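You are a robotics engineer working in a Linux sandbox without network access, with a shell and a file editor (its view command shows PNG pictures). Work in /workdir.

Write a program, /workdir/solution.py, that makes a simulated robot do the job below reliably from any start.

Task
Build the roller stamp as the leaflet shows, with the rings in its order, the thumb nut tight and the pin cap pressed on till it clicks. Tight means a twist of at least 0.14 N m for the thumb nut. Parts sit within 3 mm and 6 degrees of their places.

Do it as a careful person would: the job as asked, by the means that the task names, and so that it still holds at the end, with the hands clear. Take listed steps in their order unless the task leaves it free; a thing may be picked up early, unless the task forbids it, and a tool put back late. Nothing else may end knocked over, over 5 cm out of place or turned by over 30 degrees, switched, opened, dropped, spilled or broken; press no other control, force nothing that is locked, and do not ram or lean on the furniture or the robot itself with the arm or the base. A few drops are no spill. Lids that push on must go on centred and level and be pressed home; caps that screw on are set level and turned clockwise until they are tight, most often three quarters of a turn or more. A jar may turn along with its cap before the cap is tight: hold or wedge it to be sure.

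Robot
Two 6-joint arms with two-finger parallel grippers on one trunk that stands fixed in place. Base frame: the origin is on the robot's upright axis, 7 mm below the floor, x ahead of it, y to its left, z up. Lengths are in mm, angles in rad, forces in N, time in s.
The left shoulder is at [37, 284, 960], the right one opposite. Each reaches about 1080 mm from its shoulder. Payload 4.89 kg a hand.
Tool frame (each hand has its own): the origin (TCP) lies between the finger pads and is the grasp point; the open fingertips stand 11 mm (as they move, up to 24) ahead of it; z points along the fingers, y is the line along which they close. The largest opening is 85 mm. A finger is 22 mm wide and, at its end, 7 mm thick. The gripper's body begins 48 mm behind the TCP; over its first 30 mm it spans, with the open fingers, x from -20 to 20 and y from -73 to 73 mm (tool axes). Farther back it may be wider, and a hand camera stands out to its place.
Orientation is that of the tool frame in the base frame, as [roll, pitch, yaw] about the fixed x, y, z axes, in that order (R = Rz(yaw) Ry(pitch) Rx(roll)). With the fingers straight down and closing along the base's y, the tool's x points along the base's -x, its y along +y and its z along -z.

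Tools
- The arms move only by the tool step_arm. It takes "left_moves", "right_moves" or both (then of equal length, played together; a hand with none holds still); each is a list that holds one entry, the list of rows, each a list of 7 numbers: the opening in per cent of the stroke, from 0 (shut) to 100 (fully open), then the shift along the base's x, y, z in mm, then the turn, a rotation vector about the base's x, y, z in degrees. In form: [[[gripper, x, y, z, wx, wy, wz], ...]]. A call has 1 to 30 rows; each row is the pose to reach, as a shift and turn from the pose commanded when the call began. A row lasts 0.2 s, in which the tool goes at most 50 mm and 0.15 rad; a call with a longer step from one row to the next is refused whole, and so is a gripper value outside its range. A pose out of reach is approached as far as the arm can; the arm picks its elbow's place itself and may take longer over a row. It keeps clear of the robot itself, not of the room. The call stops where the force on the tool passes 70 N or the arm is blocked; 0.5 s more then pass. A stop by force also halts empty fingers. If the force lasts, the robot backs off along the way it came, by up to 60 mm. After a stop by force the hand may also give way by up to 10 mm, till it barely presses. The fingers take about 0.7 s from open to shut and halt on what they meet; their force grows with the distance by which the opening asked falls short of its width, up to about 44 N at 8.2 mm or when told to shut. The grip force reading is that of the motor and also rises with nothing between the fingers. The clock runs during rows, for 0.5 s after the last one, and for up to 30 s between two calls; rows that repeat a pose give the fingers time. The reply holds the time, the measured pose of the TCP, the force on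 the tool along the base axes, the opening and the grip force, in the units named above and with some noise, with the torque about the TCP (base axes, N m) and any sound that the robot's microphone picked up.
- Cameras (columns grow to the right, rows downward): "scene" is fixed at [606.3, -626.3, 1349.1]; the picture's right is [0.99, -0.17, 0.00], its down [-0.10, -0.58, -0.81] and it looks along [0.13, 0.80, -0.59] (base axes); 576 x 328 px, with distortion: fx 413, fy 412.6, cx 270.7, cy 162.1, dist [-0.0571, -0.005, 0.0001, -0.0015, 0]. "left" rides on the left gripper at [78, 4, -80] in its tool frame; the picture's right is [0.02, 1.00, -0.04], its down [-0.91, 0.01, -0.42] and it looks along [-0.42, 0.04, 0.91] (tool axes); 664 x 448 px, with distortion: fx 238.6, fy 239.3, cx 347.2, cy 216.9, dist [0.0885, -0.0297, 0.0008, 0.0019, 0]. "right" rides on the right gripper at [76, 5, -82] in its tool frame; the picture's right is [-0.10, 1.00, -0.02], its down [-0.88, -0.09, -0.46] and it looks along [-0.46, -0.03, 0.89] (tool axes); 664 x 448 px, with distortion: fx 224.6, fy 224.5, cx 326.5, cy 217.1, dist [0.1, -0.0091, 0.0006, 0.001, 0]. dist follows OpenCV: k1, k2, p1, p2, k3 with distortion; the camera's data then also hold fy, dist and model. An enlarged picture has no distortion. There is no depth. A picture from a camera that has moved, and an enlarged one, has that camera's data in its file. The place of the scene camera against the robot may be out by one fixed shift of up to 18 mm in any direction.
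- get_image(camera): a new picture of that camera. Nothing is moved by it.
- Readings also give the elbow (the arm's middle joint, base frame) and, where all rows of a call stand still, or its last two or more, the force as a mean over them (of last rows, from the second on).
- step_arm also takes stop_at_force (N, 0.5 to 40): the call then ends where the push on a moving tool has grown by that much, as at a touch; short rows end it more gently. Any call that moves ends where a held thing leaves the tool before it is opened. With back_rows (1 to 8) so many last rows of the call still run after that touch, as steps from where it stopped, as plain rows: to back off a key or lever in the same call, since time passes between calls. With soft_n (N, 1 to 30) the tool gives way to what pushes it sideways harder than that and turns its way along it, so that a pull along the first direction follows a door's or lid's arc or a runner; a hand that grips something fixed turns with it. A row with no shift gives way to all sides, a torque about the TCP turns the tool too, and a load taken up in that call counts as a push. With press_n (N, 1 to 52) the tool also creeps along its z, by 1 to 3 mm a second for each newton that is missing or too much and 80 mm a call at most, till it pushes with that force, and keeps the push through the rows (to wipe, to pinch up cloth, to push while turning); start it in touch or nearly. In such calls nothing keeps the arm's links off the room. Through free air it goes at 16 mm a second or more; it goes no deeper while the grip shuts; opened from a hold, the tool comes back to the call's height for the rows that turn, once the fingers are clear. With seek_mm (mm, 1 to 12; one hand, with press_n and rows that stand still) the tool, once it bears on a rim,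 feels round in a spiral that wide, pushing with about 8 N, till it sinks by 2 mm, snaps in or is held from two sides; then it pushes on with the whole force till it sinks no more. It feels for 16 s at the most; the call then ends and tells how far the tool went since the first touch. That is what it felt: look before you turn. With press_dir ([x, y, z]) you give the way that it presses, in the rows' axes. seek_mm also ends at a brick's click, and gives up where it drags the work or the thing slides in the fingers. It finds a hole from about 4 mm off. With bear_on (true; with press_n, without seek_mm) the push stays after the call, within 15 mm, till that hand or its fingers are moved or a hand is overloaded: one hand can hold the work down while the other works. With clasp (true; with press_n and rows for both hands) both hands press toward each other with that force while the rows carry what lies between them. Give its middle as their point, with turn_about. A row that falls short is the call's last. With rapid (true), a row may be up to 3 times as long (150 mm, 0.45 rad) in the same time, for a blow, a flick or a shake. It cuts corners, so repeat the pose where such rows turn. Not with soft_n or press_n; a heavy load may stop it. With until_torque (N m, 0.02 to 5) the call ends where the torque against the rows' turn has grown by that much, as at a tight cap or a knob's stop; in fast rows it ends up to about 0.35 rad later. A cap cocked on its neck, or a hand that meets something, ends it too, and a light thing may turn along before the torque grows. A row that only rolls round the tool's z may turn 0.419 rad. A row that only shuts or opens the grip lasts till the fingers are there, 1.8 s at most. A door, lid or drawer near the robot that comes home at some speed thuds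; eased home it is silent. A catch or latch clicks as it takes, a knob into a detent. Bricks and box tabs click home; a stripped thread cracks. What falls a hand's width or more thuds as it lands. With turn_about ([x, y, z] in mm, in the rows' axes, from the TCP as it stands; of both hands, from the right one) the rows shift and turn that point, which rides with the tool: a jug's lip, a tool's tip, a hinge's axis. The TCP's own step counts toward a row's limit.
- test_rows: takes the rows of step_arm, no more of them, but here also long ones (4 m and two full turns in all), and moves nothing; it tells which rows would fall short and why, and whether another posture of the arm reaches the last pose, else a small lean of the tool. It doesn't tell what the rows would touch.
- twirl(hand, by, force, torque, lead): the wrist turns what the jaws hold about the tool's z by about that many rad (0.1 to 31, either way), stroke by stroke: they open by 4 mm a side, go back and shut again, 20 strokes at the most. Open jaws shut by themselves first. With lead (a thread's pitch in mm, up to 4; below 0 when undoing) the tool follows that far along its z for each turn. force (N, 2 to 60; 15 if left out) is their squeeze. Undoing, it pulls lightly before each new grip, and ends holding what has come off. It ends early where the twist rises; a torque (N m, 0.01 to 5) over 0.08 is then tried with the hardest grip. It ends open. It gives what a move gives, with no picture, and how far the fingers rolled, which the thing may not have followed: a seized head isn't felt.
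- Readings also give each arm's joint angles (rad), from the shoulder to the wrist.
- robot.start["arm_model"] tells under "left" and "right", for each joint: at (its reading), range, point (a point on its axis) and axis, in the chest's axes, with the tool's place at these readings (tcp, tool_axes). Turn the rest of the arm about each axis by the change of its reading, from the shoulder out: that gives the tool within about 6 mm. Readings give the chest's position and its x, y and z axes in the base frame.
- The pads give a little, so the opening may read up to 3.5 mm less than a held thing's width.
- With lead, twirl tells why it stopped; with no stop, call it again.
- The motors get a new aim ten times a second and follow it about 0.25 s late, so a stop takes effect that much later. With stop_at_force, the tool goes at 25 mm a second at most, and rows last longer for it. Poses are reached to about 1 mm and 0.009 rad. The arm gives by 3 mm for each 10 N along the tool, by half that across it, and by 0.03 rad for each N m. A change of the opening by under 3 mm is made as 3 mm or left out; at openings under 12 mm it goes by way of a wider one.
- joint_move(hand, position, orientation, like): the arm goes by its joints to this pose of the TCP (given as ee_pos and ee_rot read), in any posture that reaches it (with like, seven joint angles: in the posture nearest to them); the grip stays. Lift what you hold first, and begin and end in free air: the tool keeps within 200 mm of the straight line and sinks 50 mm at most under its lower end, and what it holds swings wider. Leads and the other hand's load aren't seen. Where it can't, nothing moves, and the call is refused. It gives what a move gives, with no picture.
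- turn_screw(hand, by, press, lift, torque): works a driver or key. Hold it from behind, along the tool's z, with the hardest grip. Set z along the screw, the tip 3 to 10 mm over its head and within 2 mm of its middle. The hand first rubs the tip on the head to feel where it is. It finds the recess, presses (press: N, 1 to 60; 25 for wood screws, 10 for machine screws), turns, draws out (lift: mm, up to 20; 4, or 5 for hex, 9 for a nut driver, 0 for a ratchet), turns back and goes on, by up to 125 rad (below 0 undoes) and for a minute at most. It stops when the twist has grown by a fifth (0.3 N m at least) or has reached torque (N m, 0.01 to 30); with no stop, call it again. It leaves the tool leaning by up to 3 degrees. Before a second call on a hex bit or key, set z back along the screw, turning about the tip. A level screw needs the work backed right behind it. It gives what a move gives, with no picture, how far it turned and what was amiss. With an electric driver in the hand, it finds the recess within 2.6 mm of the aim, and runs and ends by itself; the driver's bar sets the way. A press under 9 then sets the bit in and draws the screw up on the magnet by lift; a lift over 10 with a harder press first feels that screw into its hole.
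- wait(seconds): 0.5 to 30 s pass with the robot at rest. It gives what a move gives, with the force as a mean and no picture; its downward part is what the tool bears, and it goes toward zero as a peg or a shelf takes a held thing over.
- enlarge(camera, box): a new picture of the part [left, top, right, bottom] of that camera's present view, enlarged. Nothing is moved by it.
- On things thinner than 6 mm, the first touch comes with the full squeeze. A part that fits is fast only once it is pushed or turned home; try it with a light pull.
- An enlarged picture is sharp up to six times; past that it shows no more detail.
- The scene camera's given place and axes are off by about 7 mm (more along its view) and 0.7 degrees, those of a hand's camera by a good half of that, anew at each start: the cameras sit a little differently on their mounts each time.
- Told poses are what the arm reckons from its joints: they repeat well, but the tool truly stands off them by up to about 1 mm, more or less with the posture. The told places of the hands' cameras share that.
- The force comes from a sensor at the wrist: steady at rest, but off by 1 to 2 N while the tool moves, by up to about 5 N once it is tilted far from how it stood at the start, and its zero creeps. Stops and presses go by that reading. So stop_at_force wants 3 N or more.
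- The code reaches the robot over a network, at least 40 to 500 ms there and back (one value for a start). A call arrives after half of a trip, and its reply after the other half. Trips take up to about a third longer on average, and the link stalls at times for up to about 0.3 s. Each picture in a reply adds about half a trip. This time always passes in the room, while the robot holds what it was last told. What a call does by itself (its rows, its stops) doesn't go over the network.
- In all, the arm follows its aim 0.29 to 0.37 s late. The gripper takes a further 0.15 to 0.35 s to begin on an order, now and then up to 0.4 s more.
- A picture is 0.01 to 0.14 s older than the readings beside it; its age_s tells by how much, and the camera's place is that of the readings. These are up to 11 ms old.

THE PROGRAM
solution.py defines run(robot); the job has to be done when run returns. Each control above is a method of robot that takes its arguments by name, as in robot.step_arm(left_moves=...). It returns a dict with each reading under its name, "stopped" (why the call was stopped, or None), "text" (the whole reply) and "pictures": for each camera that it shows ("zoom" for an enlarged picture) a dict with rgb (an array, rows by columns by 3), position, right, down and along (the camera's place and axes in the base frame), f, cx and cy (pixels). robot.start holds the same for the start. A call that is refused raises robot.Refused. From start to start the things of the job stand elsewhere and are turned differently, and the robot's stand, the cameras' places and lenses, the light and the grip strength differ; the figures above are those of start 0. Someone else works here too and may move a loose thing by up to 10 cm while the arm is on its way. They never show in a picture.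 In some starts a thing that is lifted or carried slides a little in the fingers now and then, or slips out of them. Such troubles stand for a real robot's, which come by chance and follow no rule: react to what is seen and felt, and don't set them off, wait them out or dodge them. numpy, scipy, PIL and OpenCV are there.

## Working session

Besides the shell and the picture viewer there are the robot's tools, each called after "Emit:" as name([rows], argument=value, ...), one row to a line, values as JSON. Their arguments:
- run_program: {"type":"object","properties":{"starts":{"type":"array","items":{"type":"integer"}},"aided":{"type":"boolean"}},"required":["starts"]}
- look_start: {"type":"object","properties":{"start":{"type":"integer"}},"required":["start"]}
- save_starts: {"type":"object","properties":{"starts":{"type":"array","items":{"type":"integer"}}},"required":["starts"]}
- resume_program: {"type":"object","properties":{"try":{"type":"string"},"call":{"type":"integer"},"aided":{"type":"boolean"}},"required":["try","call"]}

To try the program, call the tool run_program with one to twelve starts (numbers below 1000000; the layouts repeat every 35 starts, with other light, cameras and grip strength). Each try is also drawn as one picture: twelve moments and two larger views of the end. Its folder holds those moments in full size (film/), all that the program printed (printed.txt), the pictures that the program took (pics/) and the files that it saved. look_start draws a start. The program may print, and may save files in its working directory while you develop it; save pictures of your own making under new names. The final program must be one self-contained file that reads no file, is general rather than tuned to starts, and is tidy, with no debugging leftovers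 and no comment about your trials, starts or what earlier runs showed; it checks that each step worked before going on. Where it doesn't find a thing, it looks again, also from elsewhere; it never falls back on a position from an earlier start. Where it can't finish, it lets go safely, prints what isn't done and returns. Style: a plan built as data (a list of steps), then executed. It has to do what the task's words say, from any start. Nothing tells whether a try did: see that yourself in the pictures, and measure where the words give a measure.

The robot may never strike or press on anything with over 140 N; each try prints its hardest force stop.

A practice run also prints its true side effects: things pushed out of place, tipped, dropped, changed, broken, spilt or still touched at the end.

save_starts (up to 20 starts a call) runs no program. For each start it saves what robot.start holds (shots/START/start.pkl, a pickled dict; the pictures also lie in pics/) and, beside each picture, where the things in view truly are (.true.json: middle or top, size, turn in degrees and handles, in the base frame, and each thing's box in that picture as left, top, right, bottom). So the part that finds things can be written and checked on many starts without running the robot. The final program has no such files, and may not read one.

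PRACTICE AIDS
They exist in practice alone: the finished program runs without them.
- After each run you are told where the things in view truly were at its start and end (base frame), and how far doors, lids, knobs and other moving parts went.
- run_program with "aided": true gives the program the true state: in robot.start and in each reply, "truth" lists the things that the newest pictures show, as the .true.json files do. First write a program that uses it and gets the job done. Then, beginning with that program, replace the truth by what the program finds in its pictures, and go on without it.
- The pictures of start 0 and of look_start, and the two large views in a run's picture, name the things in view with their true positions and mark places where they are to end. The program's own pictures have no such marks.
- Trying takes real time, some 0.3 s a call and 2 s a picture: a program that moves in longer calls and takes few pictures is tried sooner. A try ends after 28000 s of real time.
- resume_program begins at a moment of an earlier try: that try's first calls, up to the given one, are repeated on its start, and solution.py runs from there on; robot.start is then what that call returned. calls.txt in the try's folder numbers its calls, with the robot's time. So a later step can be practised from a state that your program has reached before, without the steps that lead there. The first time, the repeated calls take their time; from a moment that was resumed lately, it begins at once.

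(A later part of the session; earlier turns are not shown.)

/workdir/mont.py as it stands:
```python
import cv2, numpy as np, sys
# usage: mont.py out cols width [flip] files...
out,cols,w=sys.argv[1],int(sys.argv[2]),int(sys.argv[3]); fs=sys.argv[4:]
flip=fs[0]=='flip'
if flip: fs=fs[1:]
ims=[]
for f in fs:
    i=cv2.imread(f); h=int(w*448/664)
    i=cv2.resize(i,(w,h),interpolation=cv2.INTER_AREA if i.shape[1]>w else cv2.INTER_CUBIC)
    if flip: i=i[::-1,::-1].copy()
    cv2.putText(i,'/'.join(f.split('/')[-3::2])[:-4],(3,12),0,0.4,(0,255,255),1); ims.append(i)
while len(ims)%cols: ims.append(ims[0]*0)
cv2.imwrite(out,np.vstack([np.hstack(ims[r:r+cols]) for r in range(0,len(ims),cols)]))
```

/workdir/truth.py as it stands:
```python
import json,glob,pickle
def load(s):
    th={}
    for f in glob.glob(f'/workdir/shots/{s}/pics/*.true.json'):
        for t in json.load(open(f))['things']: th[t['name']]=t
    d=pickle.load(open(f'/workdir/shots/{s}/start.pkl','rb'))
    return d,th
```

View /workdir/m2.png

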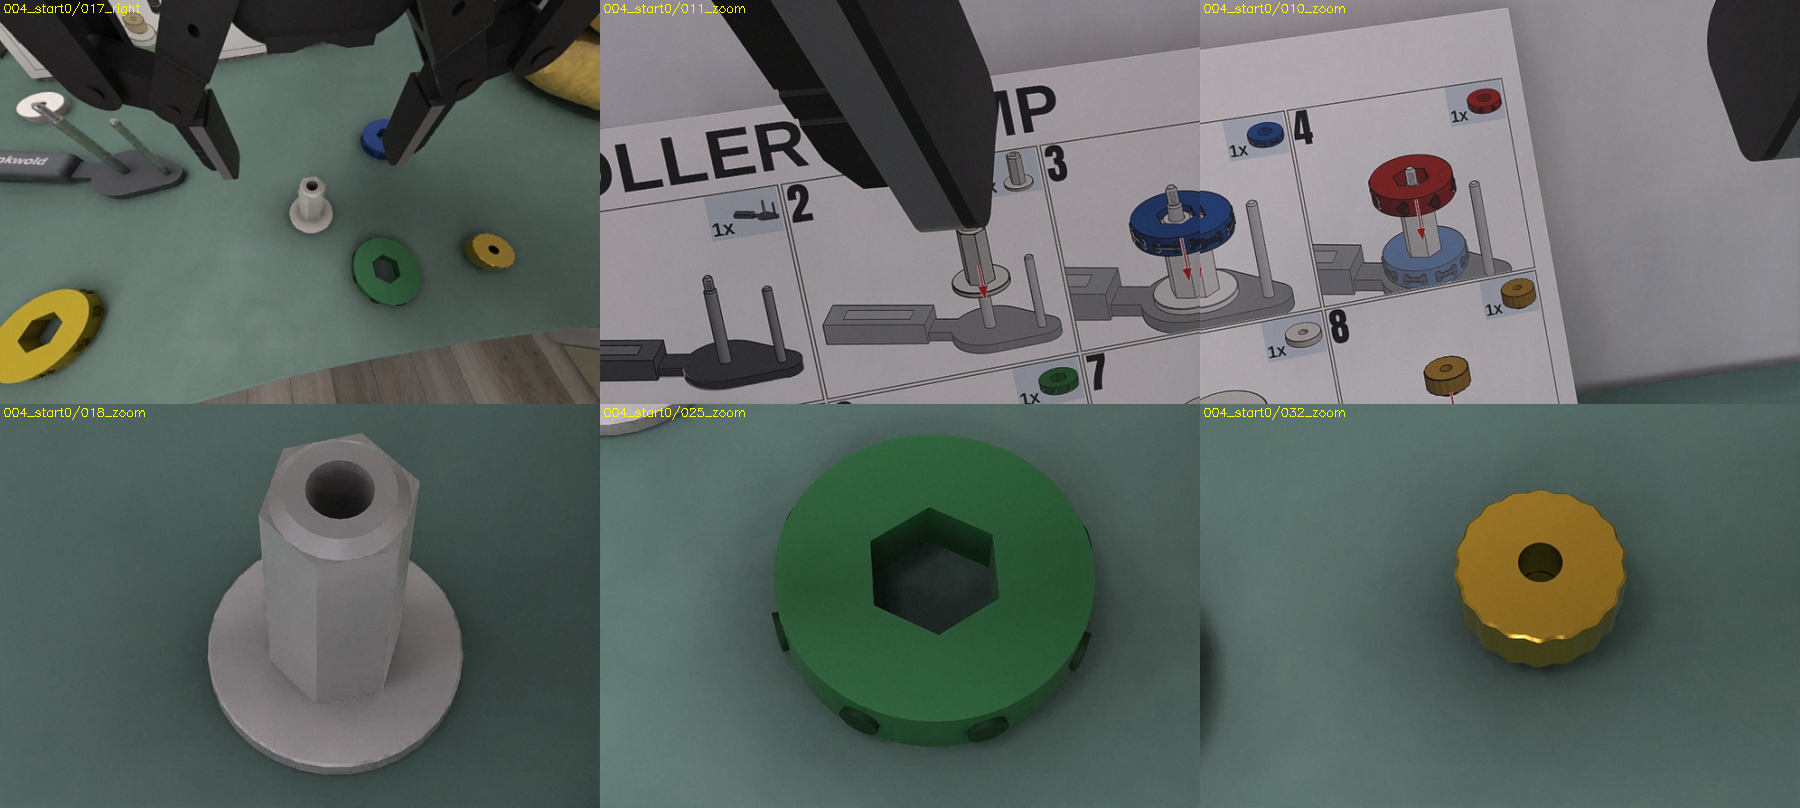

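```bash
cd /workdir; rm -f m2.png; P=runs/005_start0/pics; python mont.py m2.png 3 560 flip $P/*zoom.png $(ls $P/*left.png | tail -1)
```

```text
(no output)
```

View /workdir/m2.png

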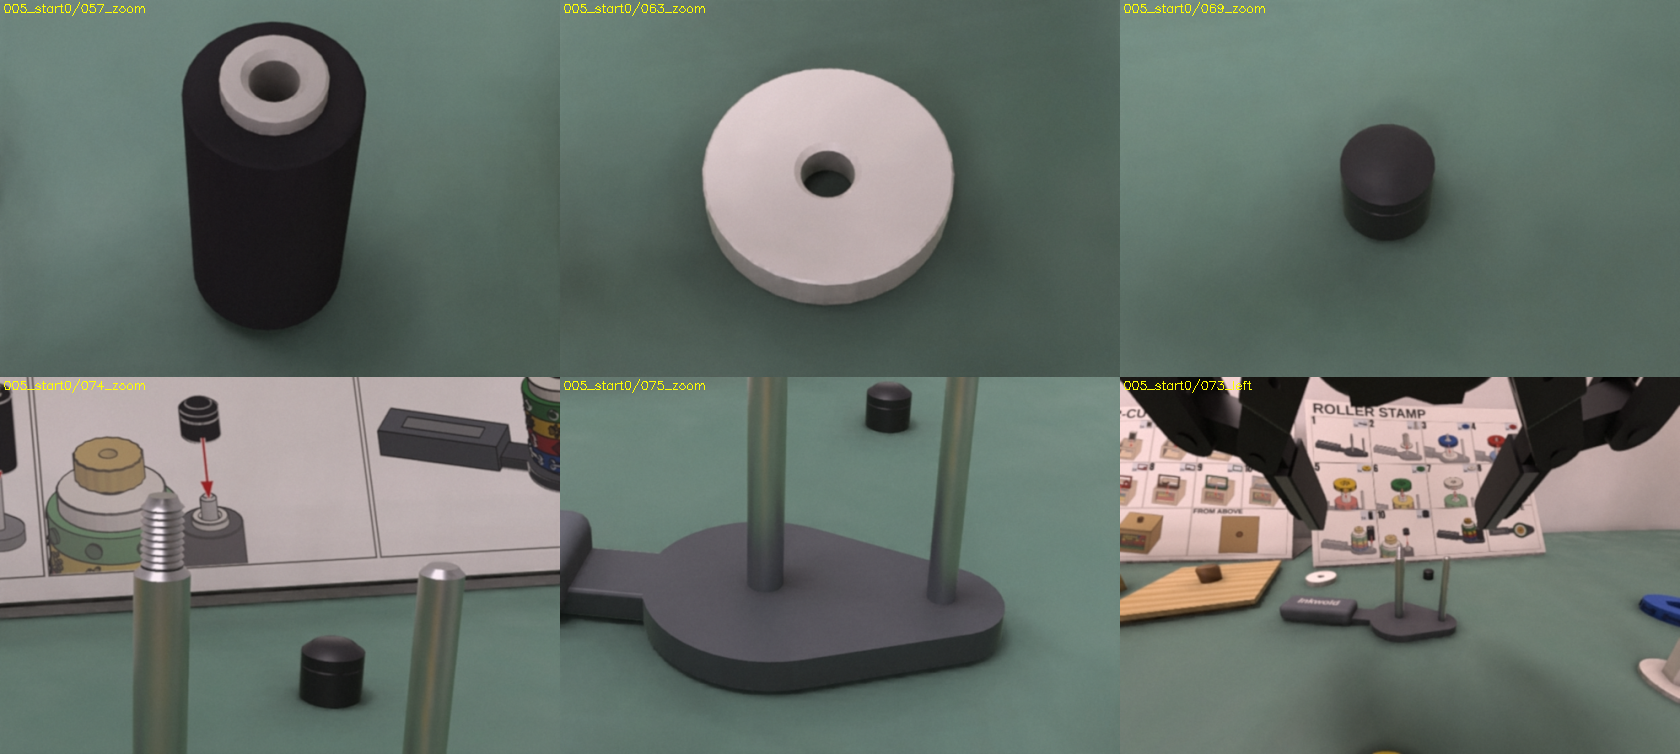

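```bash
mkdir -p /workdir/src /workdir/dev; cd /workdir
cat > src/10_geometry.py <<'E'
"""Builds the roller stamp that the leaflet shows.

The hand cameras find the parts and read the order of the rings.  The job is then laid out as a
list of steps, and each step is carried out and checked before the next one begins.
Lengths are in mm, angles in degrees unless a name says otherwise, poses are 4 x 4 matrices.
"""
import itertools
from dataclasses import dataclass, field, replace

import cv2
import numpy as np
from scipy import ndimage
from scipy.optimize import least_squares
from scipy.spatial import ConvexHull
from scipy.spatial.transform import Rotation

UP = np.array([0.0, 0.0, 1.0])
FINGERS_DOWN = np.diag([-1.0, 1.0, -1.0])


class Setback(Exception):
    """A step did not work this time; it may be tried again."""


# ---------------------------------------------------------------------------------- geometry


def pose_of(position=(0, 0, 0), axes=None):
    pose = np.eye(4)
    pose[:3, 3] = position
    if axes is not None:
        pose[:3, :3] = axes
    return pose


def turn(vector):
    """The rotation matrix of a rotation vector."""
    return cv2.Rodrigues(np.radians(np.asarray(vector, float)))[0]


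def turn_vector(axes):
    return Rotation.from_matrix(axes).as_rotvec(degrees=True)


def spin(angle):
    return turn([0, 0, angle])


def apply(pose, points):
    return np.asarray(points, float) @ pose[:3, :3].T + pose[:3, 3]


def inverse(pose):
    return pose_of(-pose[:3, 3] @ pose[:3, :3], pose[:3, :3].T)


def shifted(pose, shift):
    return pose_of(pose[:3, 3] + shift, pose[:3, :3])


def at_height(pose, z):
    return shifted(pose, UP * (z - pose[2, 3]))


def nudged(pose, change):
    """The pose after a shift and a turn about its own origin, both given in the outer axes."""
    return pose_of(pose[:3, 3] + change[:3], turn(change[3:6]) @ pose[:3, :3])


def unit(vectors):
    return vectors / np.maximum(np.linalg.norm(vectors, axis=-1, keepdims=True), 1e-9)


def wrap(angle, period=360.0):
    return (angle + period / 2) % period - period / 2


def heading(vector):
    return np.degrees(np.arctan2(vector[1], vector[0]))


def swing(start, end):
    """The shortest rotation vector that takes one direction to another."""
    normal = np.cross(start, end)
    return unit(normal) * np.degrees(np.arctan2(np.linalg.norm(normal), np.dot(start, end)))


def tool_axes(yaw=0.0, tilt=0.0):
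    """Fingers down and turned by yaw; a tilt above zero swings them away from the camera's side."""
    return spin(yaw) @ turn([0, -tilt, 0]) @ FINGERS_DOWN
E
cat > src/20_camera.py <<'E'


# ----------------------------------------------------------------------------------- cameras


def camera_pose(picture):
    axes = np.column_stack([picture["right"], picture["down"], picture["along"]])
    return pose_of(picture["position"], Rotation.from_matrix(axes).as_matrix())


class Lens:
    """Maps points in a camera's frame to its pixels."""

    def __init__(self, picture):
        self.focal = np.array([picture["f"], picture.get("fy", picture["f"])], float)
        self.centre = np.array([picture["cx"], picture["cy"]], float)
        self.dist = np.array(picture.get("dist", np.zeros(5)), float)
        self.size = np.array(picture["rgb"].shape[1::-1])

    def project(self, points):
        depth = np.maximum(points[..., 2], 1e-3)
        x, y = points[..., 0] / depth, points[..., 1] / depth
        if self.dist.any():
            k1, k2, p1, p2, k3 = self.dist
            r2 = x * x + y * y
            beyond = r2 > 2.6
            gain = 1 + r2 * (k1 + r2 * (k2 + r2 * k3))
            x, y = (np.where(beyond, 9.0, x * gain + 2 * p1 * x * y + p2 * (r2 + 2 * x * x)),
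                    np.where(beyond, 9.0, y * gain + 2 * p2 * x * y + p1 * (r2 + 2 * y * y)))
        return np.clip(np.stack([x, y], -1), -9, 9) * self.focal + self.centre

    def rays(self, pixels):
        flat = (np.asarray(pixels, float).reshape(-1, 1, 2) - self.centre) / self.focal
        flat = cv2.undistortPoints(flat, np.eye(3), self.dist)[:, 0]
        return unit(np.column_stack([flat, np.ones(len(flat))]))

    def covers(self, pixels, margin=0.0):
        return np.all((pixels >= margin) & (pixels <= self.size - 1 - margin), axis=-1)


class View:
    """A picture of a hand camera, with the state of that hand when it was taken."""

    def __init__(self, picture, hand):
        self.hand = hand
        self.lens = Lens(picture)
        self.told = camera_pose(picture)
        self.tool = self.told @ inverse(hand.mount)
        self.opening = hand.opening
        self.rgb = cv2.GaussianBlur(np.asarray(picture["rgb"], np.float32), (0, 0), 0.8)

    @property
    def pose(self):
        return self.told @ self.hand.correction

    @property
    def eye(self):
        return self.pose[:3, 3]

    def project(self, points):
        return self.lens.project(apply(inverse(self.pose), points))

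    def rays(self, pixels):
        return self.lens.rays(pixels) @ self.pose[:3, :3].T

    def on_level(self, pixels, z):
        rays = self.rays(pixels)
        return self.eye + rays * ((z - self.eye[2]) / np.minimum(rays[:, 2:], -1e-3))

    def pixels_per_mm(self, point):
        return self.lens.focal[0] / max(apply(inverse(self.pose), point)[2], 1.0)


def sample(image, pixels):
    """The image's values at a two-dimensional array of pixel positions."""
    return cv2.remap(image, pixels.astype(np.float32), None, cv2.INTER_LINEAR, borderMode=cv2.BORDER_REPLICATE)
E
cat > src/30_hand.py <<'E'


# ------------------------------------------------------------------------------------- hands

STROKE = 85.0
UPPER_ARM, FOREARM, WRIST_OFFSET, WRIST_LINK, TOOL_LENGTH = 425.0, 392.0, 134.0, 100.0, 242.0
LONGEST_STRETCH = UPPER_ARM + FOREARM - 25.0
WIDEST_ROLL = 165.0


def fingertip(opening):
    """How far the fingertips stand ahead of the TCP: they swing on links as the jaws close."""
    return np.sqrt(57.1 ** 2 - (opening / 2 - 5.0) ** 2) - 32.1


class Hand:
    """One arm with its gripper and its camera."""

    def __init__(self, robot, side):
        self.robot, self.side = robot, side
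        self.sign = 1.0 if side == "left" else -1.0
        self.read(robot.start)
        self.grip = min(self.opening, STROKE)
        self.shoulder = np.add(robot.start["chest position"], robot.start["arm_model"][side]["point"][0])
        picture = robot.start["pictures"][side]
        self.lens = Lens(picture)
        self.mount = inverse(self.pose) @ camera_pose(picture)
        self.correction = np.eye(4)

    def read(self, reply):
        axes = Rotation.from_euler("xyz", reply[self.side + "_ee_rot"]).as_matrix()
        self.pose = pose_of(reply[self.side + "_ee_pos"], axes)
        self.force = np.array(reply[self.side + "_contact_force"], float)
        self.torque = np.array(reply[self.side + "_wrist_torque"], float)
        self.opening = float(reply[self.side + "_gripper_width"])
        return reply

    # what the arm can reach

    def bearing(self, pose):
        """The heading of the arm's plane when the tool is at this pose."""
        wrist = pose[:3, 3] - TOOL_LENGTH * pose[:3, 2] - self.shoulder
        return heading(wrist) + self.sign * np.degrees(np.arcsin(WRIST_OFFSET / np.hypot(*wrist[:2])))

    def posture(self, pose):
        """How far the arm is stretched at this pose, and how far its last joint is rolled."""
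        across = spin(self.bearing(pose))[:, 1]
        link = unit(np.cross(pose[:3, 2], across))
        arm = pose[:3, 3] - TOOL_LENGTH * pose[:3, 2] - WRIST_LINK * link - self.shoulder
        roll = np.degrees(np.arctan2(-link @ pose[:3, 1], -link @ pose[:3, 0]))
        return np.linalg.norm(arm - (arm @ across) * across), roll

    def reaches(self, *poses):
        return all(stretch < LONGEST_STRETCH and abs(roll) < WIDEST_ROLL for stretch, roll in map(self.posture, poses))

    # moving

    def play(self, rows, **options):
        """Plays rows of shifts and turns with the present grip."""
        rows = [[100.0 * self.grip / STROKE, *map(float, row)] for row in rows]
        return self.read(self.robot.step_arm(**{self.side + "_moves": [rows]}, **options))

    def lean_and_yaw(self, pose):
        """The tool's lean from upright and its yaw, counted so that the wrist can turn through it."""
        lean = swing(-UP, pose[:3, 2])
        bearing = self.bearing(pose)
        return np.append(lean, bearing + wrap(heading(turn(-lean) @ -pose[:3, 0]) - bearing))

    def move(self, goal, stride=40.0):
        """Goes straight to a pose, by at most `stride` a row."""
        for _ in range(4):
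            shift = goal[:3, 3] - self.pose[:3, 3]
            first, last = self.lean_and_yaw(self.pose), self.lean_and_yaw(goal)
            angle = np.linalg.norm((last - first)[:3]) + abs((last - first)[3])
            count = int(max(np.linalg.norm(shift) / stride, angle / 7.5)) + 1
            rows = []
            for part in np.arange(1, count + 1)[:30] / count:
                between = first + part * (last - first)
                axes = turn(between[:3]) @ tool_axes(between[3])
                rows.append([*(shift * part), *turn_vector(axes @ self.pose[:3, :3].T)])
                if angle * part > 160:
                    break
            reply = self.play(rows)
            if reply["stopped"] or len(rows) == count:
                break
        if reply["stopped"] or np.linalg.norm(goal[:3, 3] - self.pose[:3, 3]) > 5:
            raise Setback(f"the {self.side} hand did not arrive: {reply['stopped']}")

    def set_grip(self, opening):
        self.grip = float(np.clip(opening, 0, STROKE))
        return self.play([np.zeros(6)] * 3)

    def rest(self, seconds=0.5):
        return self.read(self.robot.wait(seconds=seconds))

    # looking

    def look(self):
        return View(self.robot.get_image(camera=self.side)["pictures"][self.side], self)

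    def look_at(self, points):
        """An enlarged picture that takes in these points."""
        pixels = self.lens.project(apply(inverse(self.pose @ self.mount @ self.correction), points))
        low, high = np.clip([pixels.min(0), pixels.max(0)], 0, self.lens.size)
        half = self.lens.size / 2 * max(*((high - low) / self.lens.size), 1 / 6)
        middle = np.clip((low + high) / 2, half, self.lens.size - half)
        box = [int(round(value)) for value in (*(middle - half), *(middle + half))]
        return View(self.robot.enlarge(camera=self.side, box=box)["pictures"]["zoom"], self)
E
cat > dev/rec.py <<'E'


# ---- dev only: records every View
import pickle, time
_count = [0]
_vinit = View.__init__
TAG = [""]
def _rec_init(self, picture, hand):
    _vinit(self, picture, hand)
    _count[0] += 1
    self.number = _count[0]
    d = {k: v for k, v in picture.items() if k != "rgb"}
    d["png"] = cv2.imencode(".png", np.asarray(picture["rgb"], np.uint8))[1]
    pickle.dump(dict(picture=d, side=hand.side, mount=hand.mount, opening=hand.opening, correction=hand.correction, tag=TAG[0]),
                open("v%03d.pkl" % _count[0], "wb"))
View.__init__ = _rec_init
E
cat > dev/collect.py <<'E'


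def ball(c, r):
    return np.array(c) + r * np.vstack([np.eye(3), -np.eye(3)])

def run(robot):
    hands = [Hand(robot, s) for s in ("left", "right")]
    T = {t["name"]: t for t in robot.start["truth"]}
    zt = T["roller hub"]["foot_top_z"][0]
    park = lambda h: h.move(pose_of([520, 400 * h.sign, 1020], tool_axes()))
    for h in hands: park(h)
    truths = []
    for h in hands:
        TAG[0] = "survey"
        for x, y in [(660, 290), (820, 230), (730, 50)]:
            h.move(pose_of([x, y * h.sign, 950], tool_axes())); h.look()
        TAG[0] = "leaflet"
        h.move(pose_of([760, 70 * h.sign, 1060], tool_axes(0, 35))); h.look()
        tr = robot.get_image(camera="scene")["truth"]; truths.append(tr); T.update({t["name"]: t for t in tr})
        name = min((n for n in T if "ring" in n), key=lambda n: np.linalg.norm(np.array(T[n]["centre"]) - h.shoulder))
        c = np.array(T[name]["centre"]) + UP * 5
        TAG[0] = "cal " + name
        for yaw, tilt, d in [(0, 0, 180), (-90, 0, 120), (-90, 20, 130), (0, 25, 140), (0, -20, 130), (90, 20, 130), (90, 0, 120), (150,0,120), (0, 0, 110)]:
            b = h.bearing(pose_of(c, tool_axes()))
            R = tool_axes(yaw + b, tilt); P = pose_of(c - d * R[:, 2], R)
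            while not h.posture(P)[0] < LONGEST_STRETCH: P = shifted(P, -10 * spin(b)[:, 0])
            h.move(P); h.look_at(ball(c, 45)); r = h.rest(); print(h.side, yaw, tilt, np.round(h.posture(h.pose), 1), np.round(np.degrees(r[h.side + "_joint angles"]), 1))
        if GEOM:
            for n in ["roller hub", "side disc", "ink roller", "thumb nut", "pin cap", "roller stamp handle"]:
                c = np.array(T[n]["centre"])
                if min(hands, key=lambda g: np.linalg.norm(c - g.shoulder)) is not h: continue
                TAG[0] = "geom " + n
                for yaw, tilt, d in [(-80, 25, 150), (0, 35, 170), (80, 25, 150), (0, -20, 125)]:
                    b = h.bearing(pose_of(c, tool_axes()))
                    R = tool_axes(yaw + b, tilt); P = pose_of([c[0], c[1], zt] - d * R[:, 2], R)
                    while not h.posture(P)[0] < LONGEST_STRETCH: P = shifted(P, -10 * spin(b)[:, 0])
                    h.move(P)
                    if "handle" in n:
                        h.look_at(ball(c, 90)); a = c + spin(T[n]["yaw"])[:, 0] * 45; h.look_at(ball(a, 48))
                    else: h.look_at(ball(c, 35))
        h.move(at_height(h.pose, 950)); park(h)
    pickle.dump([robot.start["truth"]] + truths, open("truth.pkl", "wb"))
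GEOM = True
E
cat > build.sh <<'E'
#!/bin/bash
cd /workdir; cat src/*.py "$@" > solution.py; python -c "import ast;ast.parse(open('solution.py').read())"; cat src/*.py > lib.py
E
chmod +x build.sh; ./build.sh dev/rec.py dev/collect.py
```

```text
(no output)
```

Emit:
run_program(starts=[2,24], aided=true)

```text
start 2: the program ran to its end; ended at 200 s after 130 calls; force stops 0; side effects: none; picture: runs/006_start2/film.png
truly, at the start (base frame, mm): roller stamp handle middle [777.0, 71.0, 790.0], turned -104.0 degrees; roller hub middle [806.0, -45.0, 775.0], turned 115.0 degrees; blue bone ring middle [676.0, -72.0, 755.0], turned -17.0 degrees; red heart ring middle [839.0, -130.0, 755.0], turned -157.0 degrees; yellow paw ring middle [848.0, 191.0, 755.0], turned -116.0 degrees; green dot ring middle [862.0, 97.0, 755.0], turned -172.0 degrees; side disc middle [774.0, -221.0, 754.0], turned 57.0 degrees; ink roller middle [694.0, -137.0, 776.0], turned 100.0 degrees; thumb nut middle [625.0, 115.0, 757.0], turned -90.0 degrees; pin cap middle [742.0, 233.0, 757.0], turned -179.0 degrees; battery lamp middle [679.0, 277.0, 784.0], turned -83.0 degrees
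truly, at the end (base frame, mm): roller stamp handle middle [777.0, 71.0, 790.0], turned -104.0 degrees; roller hub middle [806.0, -45.0, 775.0], turned 115.0 degrees; blue bone ring middle [676.0, -72.0, 755.0], turned -17.0 degrees; red heart ring middle [839.0, -130.0, 755.0], turned -157.0 degrees; yellow paw ring middle [848.0, 191.0, 755.0], turned -116.0 degrees; green dot ring middle [862.0, 97.0, 755.0], turned -172.0 degrees; side disc middle [774.0, -221.0, 754.0], turned 57.0 degrees; ink roller middle [694.0, -137.0, 776.0], turned 100.0 degrees; thumb nut middle [625.0, 115.0, 757.0], turned -90.0 degrees; pin cap middle [742.0, 233.0, 757.0], turned -179.0 degrees; battery lamp middle [679.0, 277.0, 784.0], turned -83.0 degrees; yellow baby t-shirt middle [800.0, -413.0, 772.0], its own corners (two of the hem, then the upper outer ends) [[772.0, -460.0, 751.0], [742.0, -399.0, 751.0], [771.0, -365.0, 751.0], [865.0, -493.0, 751.0]], the middle of its top edge [792.0, -384.0, 780.0], 28% lying open; light box case middle [836.0, 473.0, 795.0], turned -109.0 degrees; light box lid middle [846.0, 298.0, 764.0], turned -92.0 degrees
left 0 0 [7.123e+02 1.000e-01] [ 28.9  43.8   0.   58.8 102.5  90.    0. ]
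left -90 0 [697.3 -90.1] [ 28.8  46.5   0.   62.9 109.2  89.9 -90.1]
left -90 20 [ 683.  -100.2] [  19.4   45.     0.    66.7  108.6   70.4 -100.1]
left 0 25 [532.9   0. ] [2.870e+01 3.220e+01 0.000e+00 9.870e+01 1.562e+02 8.980e+01 1.000e-01]
left 0 -20 [7.923e+02 1.000e-01] [28.8 63.1  0.  28.2 71.1 89.9  0.1]
left 90 20 [725.1  99.6] [ 37.9  51.3   0.   54.9 103.1 109.5  99.6]
left 90 0 [697.   89.9] [ 28.8  46.5   0.   63.  109.3  90.   89.9]
left 150 0 [696.  150.4] [ 28.8  46.4   0.   63.2 109.4  89.8 150.4]
left 0 0 [ 6.928e+02 -2.000e-01] [ 28.8  46.8   0.   64.  110.8  89.7  -0.2]
right 0 0 [6.348e+02 3.000e-01] [ 18.6  32.4   0.   78.1 110.5  90.1  -0.3]
right -90 0 [616.7 -90.2] [ 18.6  35.7   0.   82.1 117.9  90.1  90.2]
right -90 20 [ 647.9 -101. ] [ 28.7  40.3   0.   75.2 111.9 109.5 100.9]
right 0 25 [454.5   0.5] [ 18.5  24.    0.  112.6 161.5  89.9  -0.4]
right 0 -20 [7.509e+02 1.000e-01] [18.5 53.6  0.  46.5 80.2 89.9 -0.1]
right 90 20 [601.8 100.6] [   8.1   34.5    0.    85.2  116.1   70.4 -100.7]
right 90 0 [617.3  90.1] [ 18.5  35.7   0.   82.  117.5  89.8 -90.1]
right 150 0 [615. 150.] [  18.5   35.6    0.    82.4  118.2   89.9 -150.1]
right 0 0 [613.7   0. ] [ 18.6  36.4   0.   82.7 119.   90.1   0. ]

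start 24: the program ran to its end; ended at 225 s after 130 calls; force stops 0; side effects: none; picture: runs/006_start24/film.png
truly, at the start (base frame, mm): roller stamp handle middle [764.0, -36.0, 779.0], turned 168.0 degrees; roller hub middle [738.0, 97.0, 765.0], turned 60.0 degrees; red heart ring middle [758.0, -228.0, 746.0], turned 62.0 degrees; green dot ring middle [635.0, -59.0, 746.0], turned -120.0 degrees; yellow paw ring middle [784.0, -128.0, 746.0], turned -177.0 degrees; blue bone ring middle [870.0, 92.0, 746.0], turned 123.0 degrees; side disc middle [628.0, -140.0, 744.0], turned 27.0 degrees; ink roller middle [845.0, -140.0, 766.0], turned 101.0 degrees; thumb nut middle [722.0, 188.0, 747.0], turned -1.0 degrees; pin cap middle [632.0, 186.0, 747.0], turned -138.0 degrees; battery lamp middle [652.0, 277.0, 774.0], turned -49.0 degrees; light box lid middle [828.0, 231.0, 754.0], turned -89.0 degrees; yellow baby t-shirt middle [762.0, -448.0, 762.0], its own corners (two of the hem, then the upper outer ends) [[730.0, -493.0, 741.0], [705.0, -430.0, 741.0], [737.0, -398.0, 741.0], [821.0, -533.0, 741.0]], the middle of its top edge [757.0, -419.0, 770.0], 28% lying open; light box case middle [806.0, 417.0, 784.0], turned -97.0 degrees
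truly, at the end (base frame, mm): roller stamp handle middle [764.0, -36.0, 779.0], turned 168.0 degrees; roller hub middle [738.0, 97.0, 765.0], turned 60.0 degrees; red heart ring middle [758.0, -228.0, 746.0], turned 62.0 degrees; green dot ring middle [635.0, -59.0, 746.0], turned -120.0 degrees; yellow paw ring middle [784.0, -128.0, 746.0], turned -177.0 degrees; blue bone ring middle [870.0, 92.0, 746.0], turned 123.0 degrees; side disc middle [628.0, -140.0, 744.0], turned 27.0 degrees; ink roller middle [845.0, -140.0, 766.0], turned 101.0 degrees; thumb nut middle [722.0, 188.0, 747.0], turned -1.0 degrees; pin cap middle [632.0, 186.0, 747.0], turned -138.0 degrees; battery lamp middle [652.0, 277.0, 774.0], turned -49.0 degrees; yellow baby t-shirt middle [762.0, -448.0, 762.0], its own corners (two of the hem, then the upper outer ends) [[730.0, -493.0, 741.0], [705.0, -430.0, 741.0], [737.0, -398.0, 741.0], [821.0, -533.0, 741.0]], the middle of its top edge [757.0, -419.0, 770.0], 28% lying open; light box case middle [806.0, 417.0, 784.0], turned -97.0 degrees; teal tree layer middle [819.0, 565.0, 783.0], turned -89.0 degrees; white diffuser middle [847.0, 565.0, 783.0], turned -89.0 degrees; light box lid middle [828.0, 231.0, 754.0], turned -89.0 degrees
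left 0 0 [670.3   0. ] [ 29.5  38.2   0.   69.8 108.1  90.    0. ]
left -90 0 [655.1 -90. ] [ 29.5  41.6   0.   73.4 114.7  90.  -90.1]
left -90 20 [ 640.5 -100.6] [  19.5   40.1    0.    76.8  113.6   70.3 -100.6]
left 0 25 [ 4.929e+02 -3.000e-01] [ 29.4  29.1   0.  105.9 159.9  89.8  -0.3]
left 0 -20 [7.896e+02 1.000e-01] [29.5 62.9  0.  29.8 72.7 90.1  0.1]
left 90 20 [685.5 100.4] [ 39.2  46.1   0.   66.  108.7 109.8 100.5]
left 90 0 [655.6  90. ] [ 29.4  41.5   0.   73.3 114.6  90.   90.1]
left 150 0 [654.4 149.7] [ 29.5  41.4   0.   73.6 115.   90.  149.8]
left 0 0 [6.517e+02 1.000e-01] [ 29.5  42.    0.   74.3 116.4  90.    0.2]
right 0 0 [ 6.042e+02 -2.000e-01] [2.070e+01 2.910e+01 0.000e+00 8.470e+01 1.138e+02 8.970e+01 1.000e-01]
right -90 0 [585.9 -89.6] [ 20.7  32.9   0.   88.4 121.2  89.9  89.7]
right -90 20 [ 620.4 -101. ] [ 31.4  37.5   0.   81.4 115.3 109.8 101. ]
right 0 25 [ 4.248e+02 -4.000e-01] [ 20.9  22.2   0.  117.6 164.8  90.5   0.3]
right 0 -20 [721.8   0. ] [20.7 49.2  0.  56.  84.9 89.9  0. ]
right 90 20 [572.  101.8] [   9.7   31.8    0.    91.2  119.    70.4 -101.8]
right 90 0 [586.7  90.1] [ 20.7  32.8   0.   88.3 121.1  89.8 -90.1]
right 150 0 [586.8 149.9] [  20.7   33.     0.    88.3  121.    89.9 -149.9]
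right 0 0 [585.4   0. ] [ 2.07e+01  3.37e+01  0.00e+00  8.86e+01  1.22e+02  9.00e+01 -1.00e-01]
```

```bash
cd /workdir; ls runs/006_start2 | head -8; df -h . | tail -1; P=runs/006_start2/pics; python mont.py m2.png 3 600 flip $(ls $P/*left.png $P/*right.png | grep -v 000_ | head -6)
```

```text
calls.txt
film
film.png
pics
printed.txt
solution.py
truth.pkl
v001.pkl
/dev/vda        252G  1.6G   80G   2% /
```

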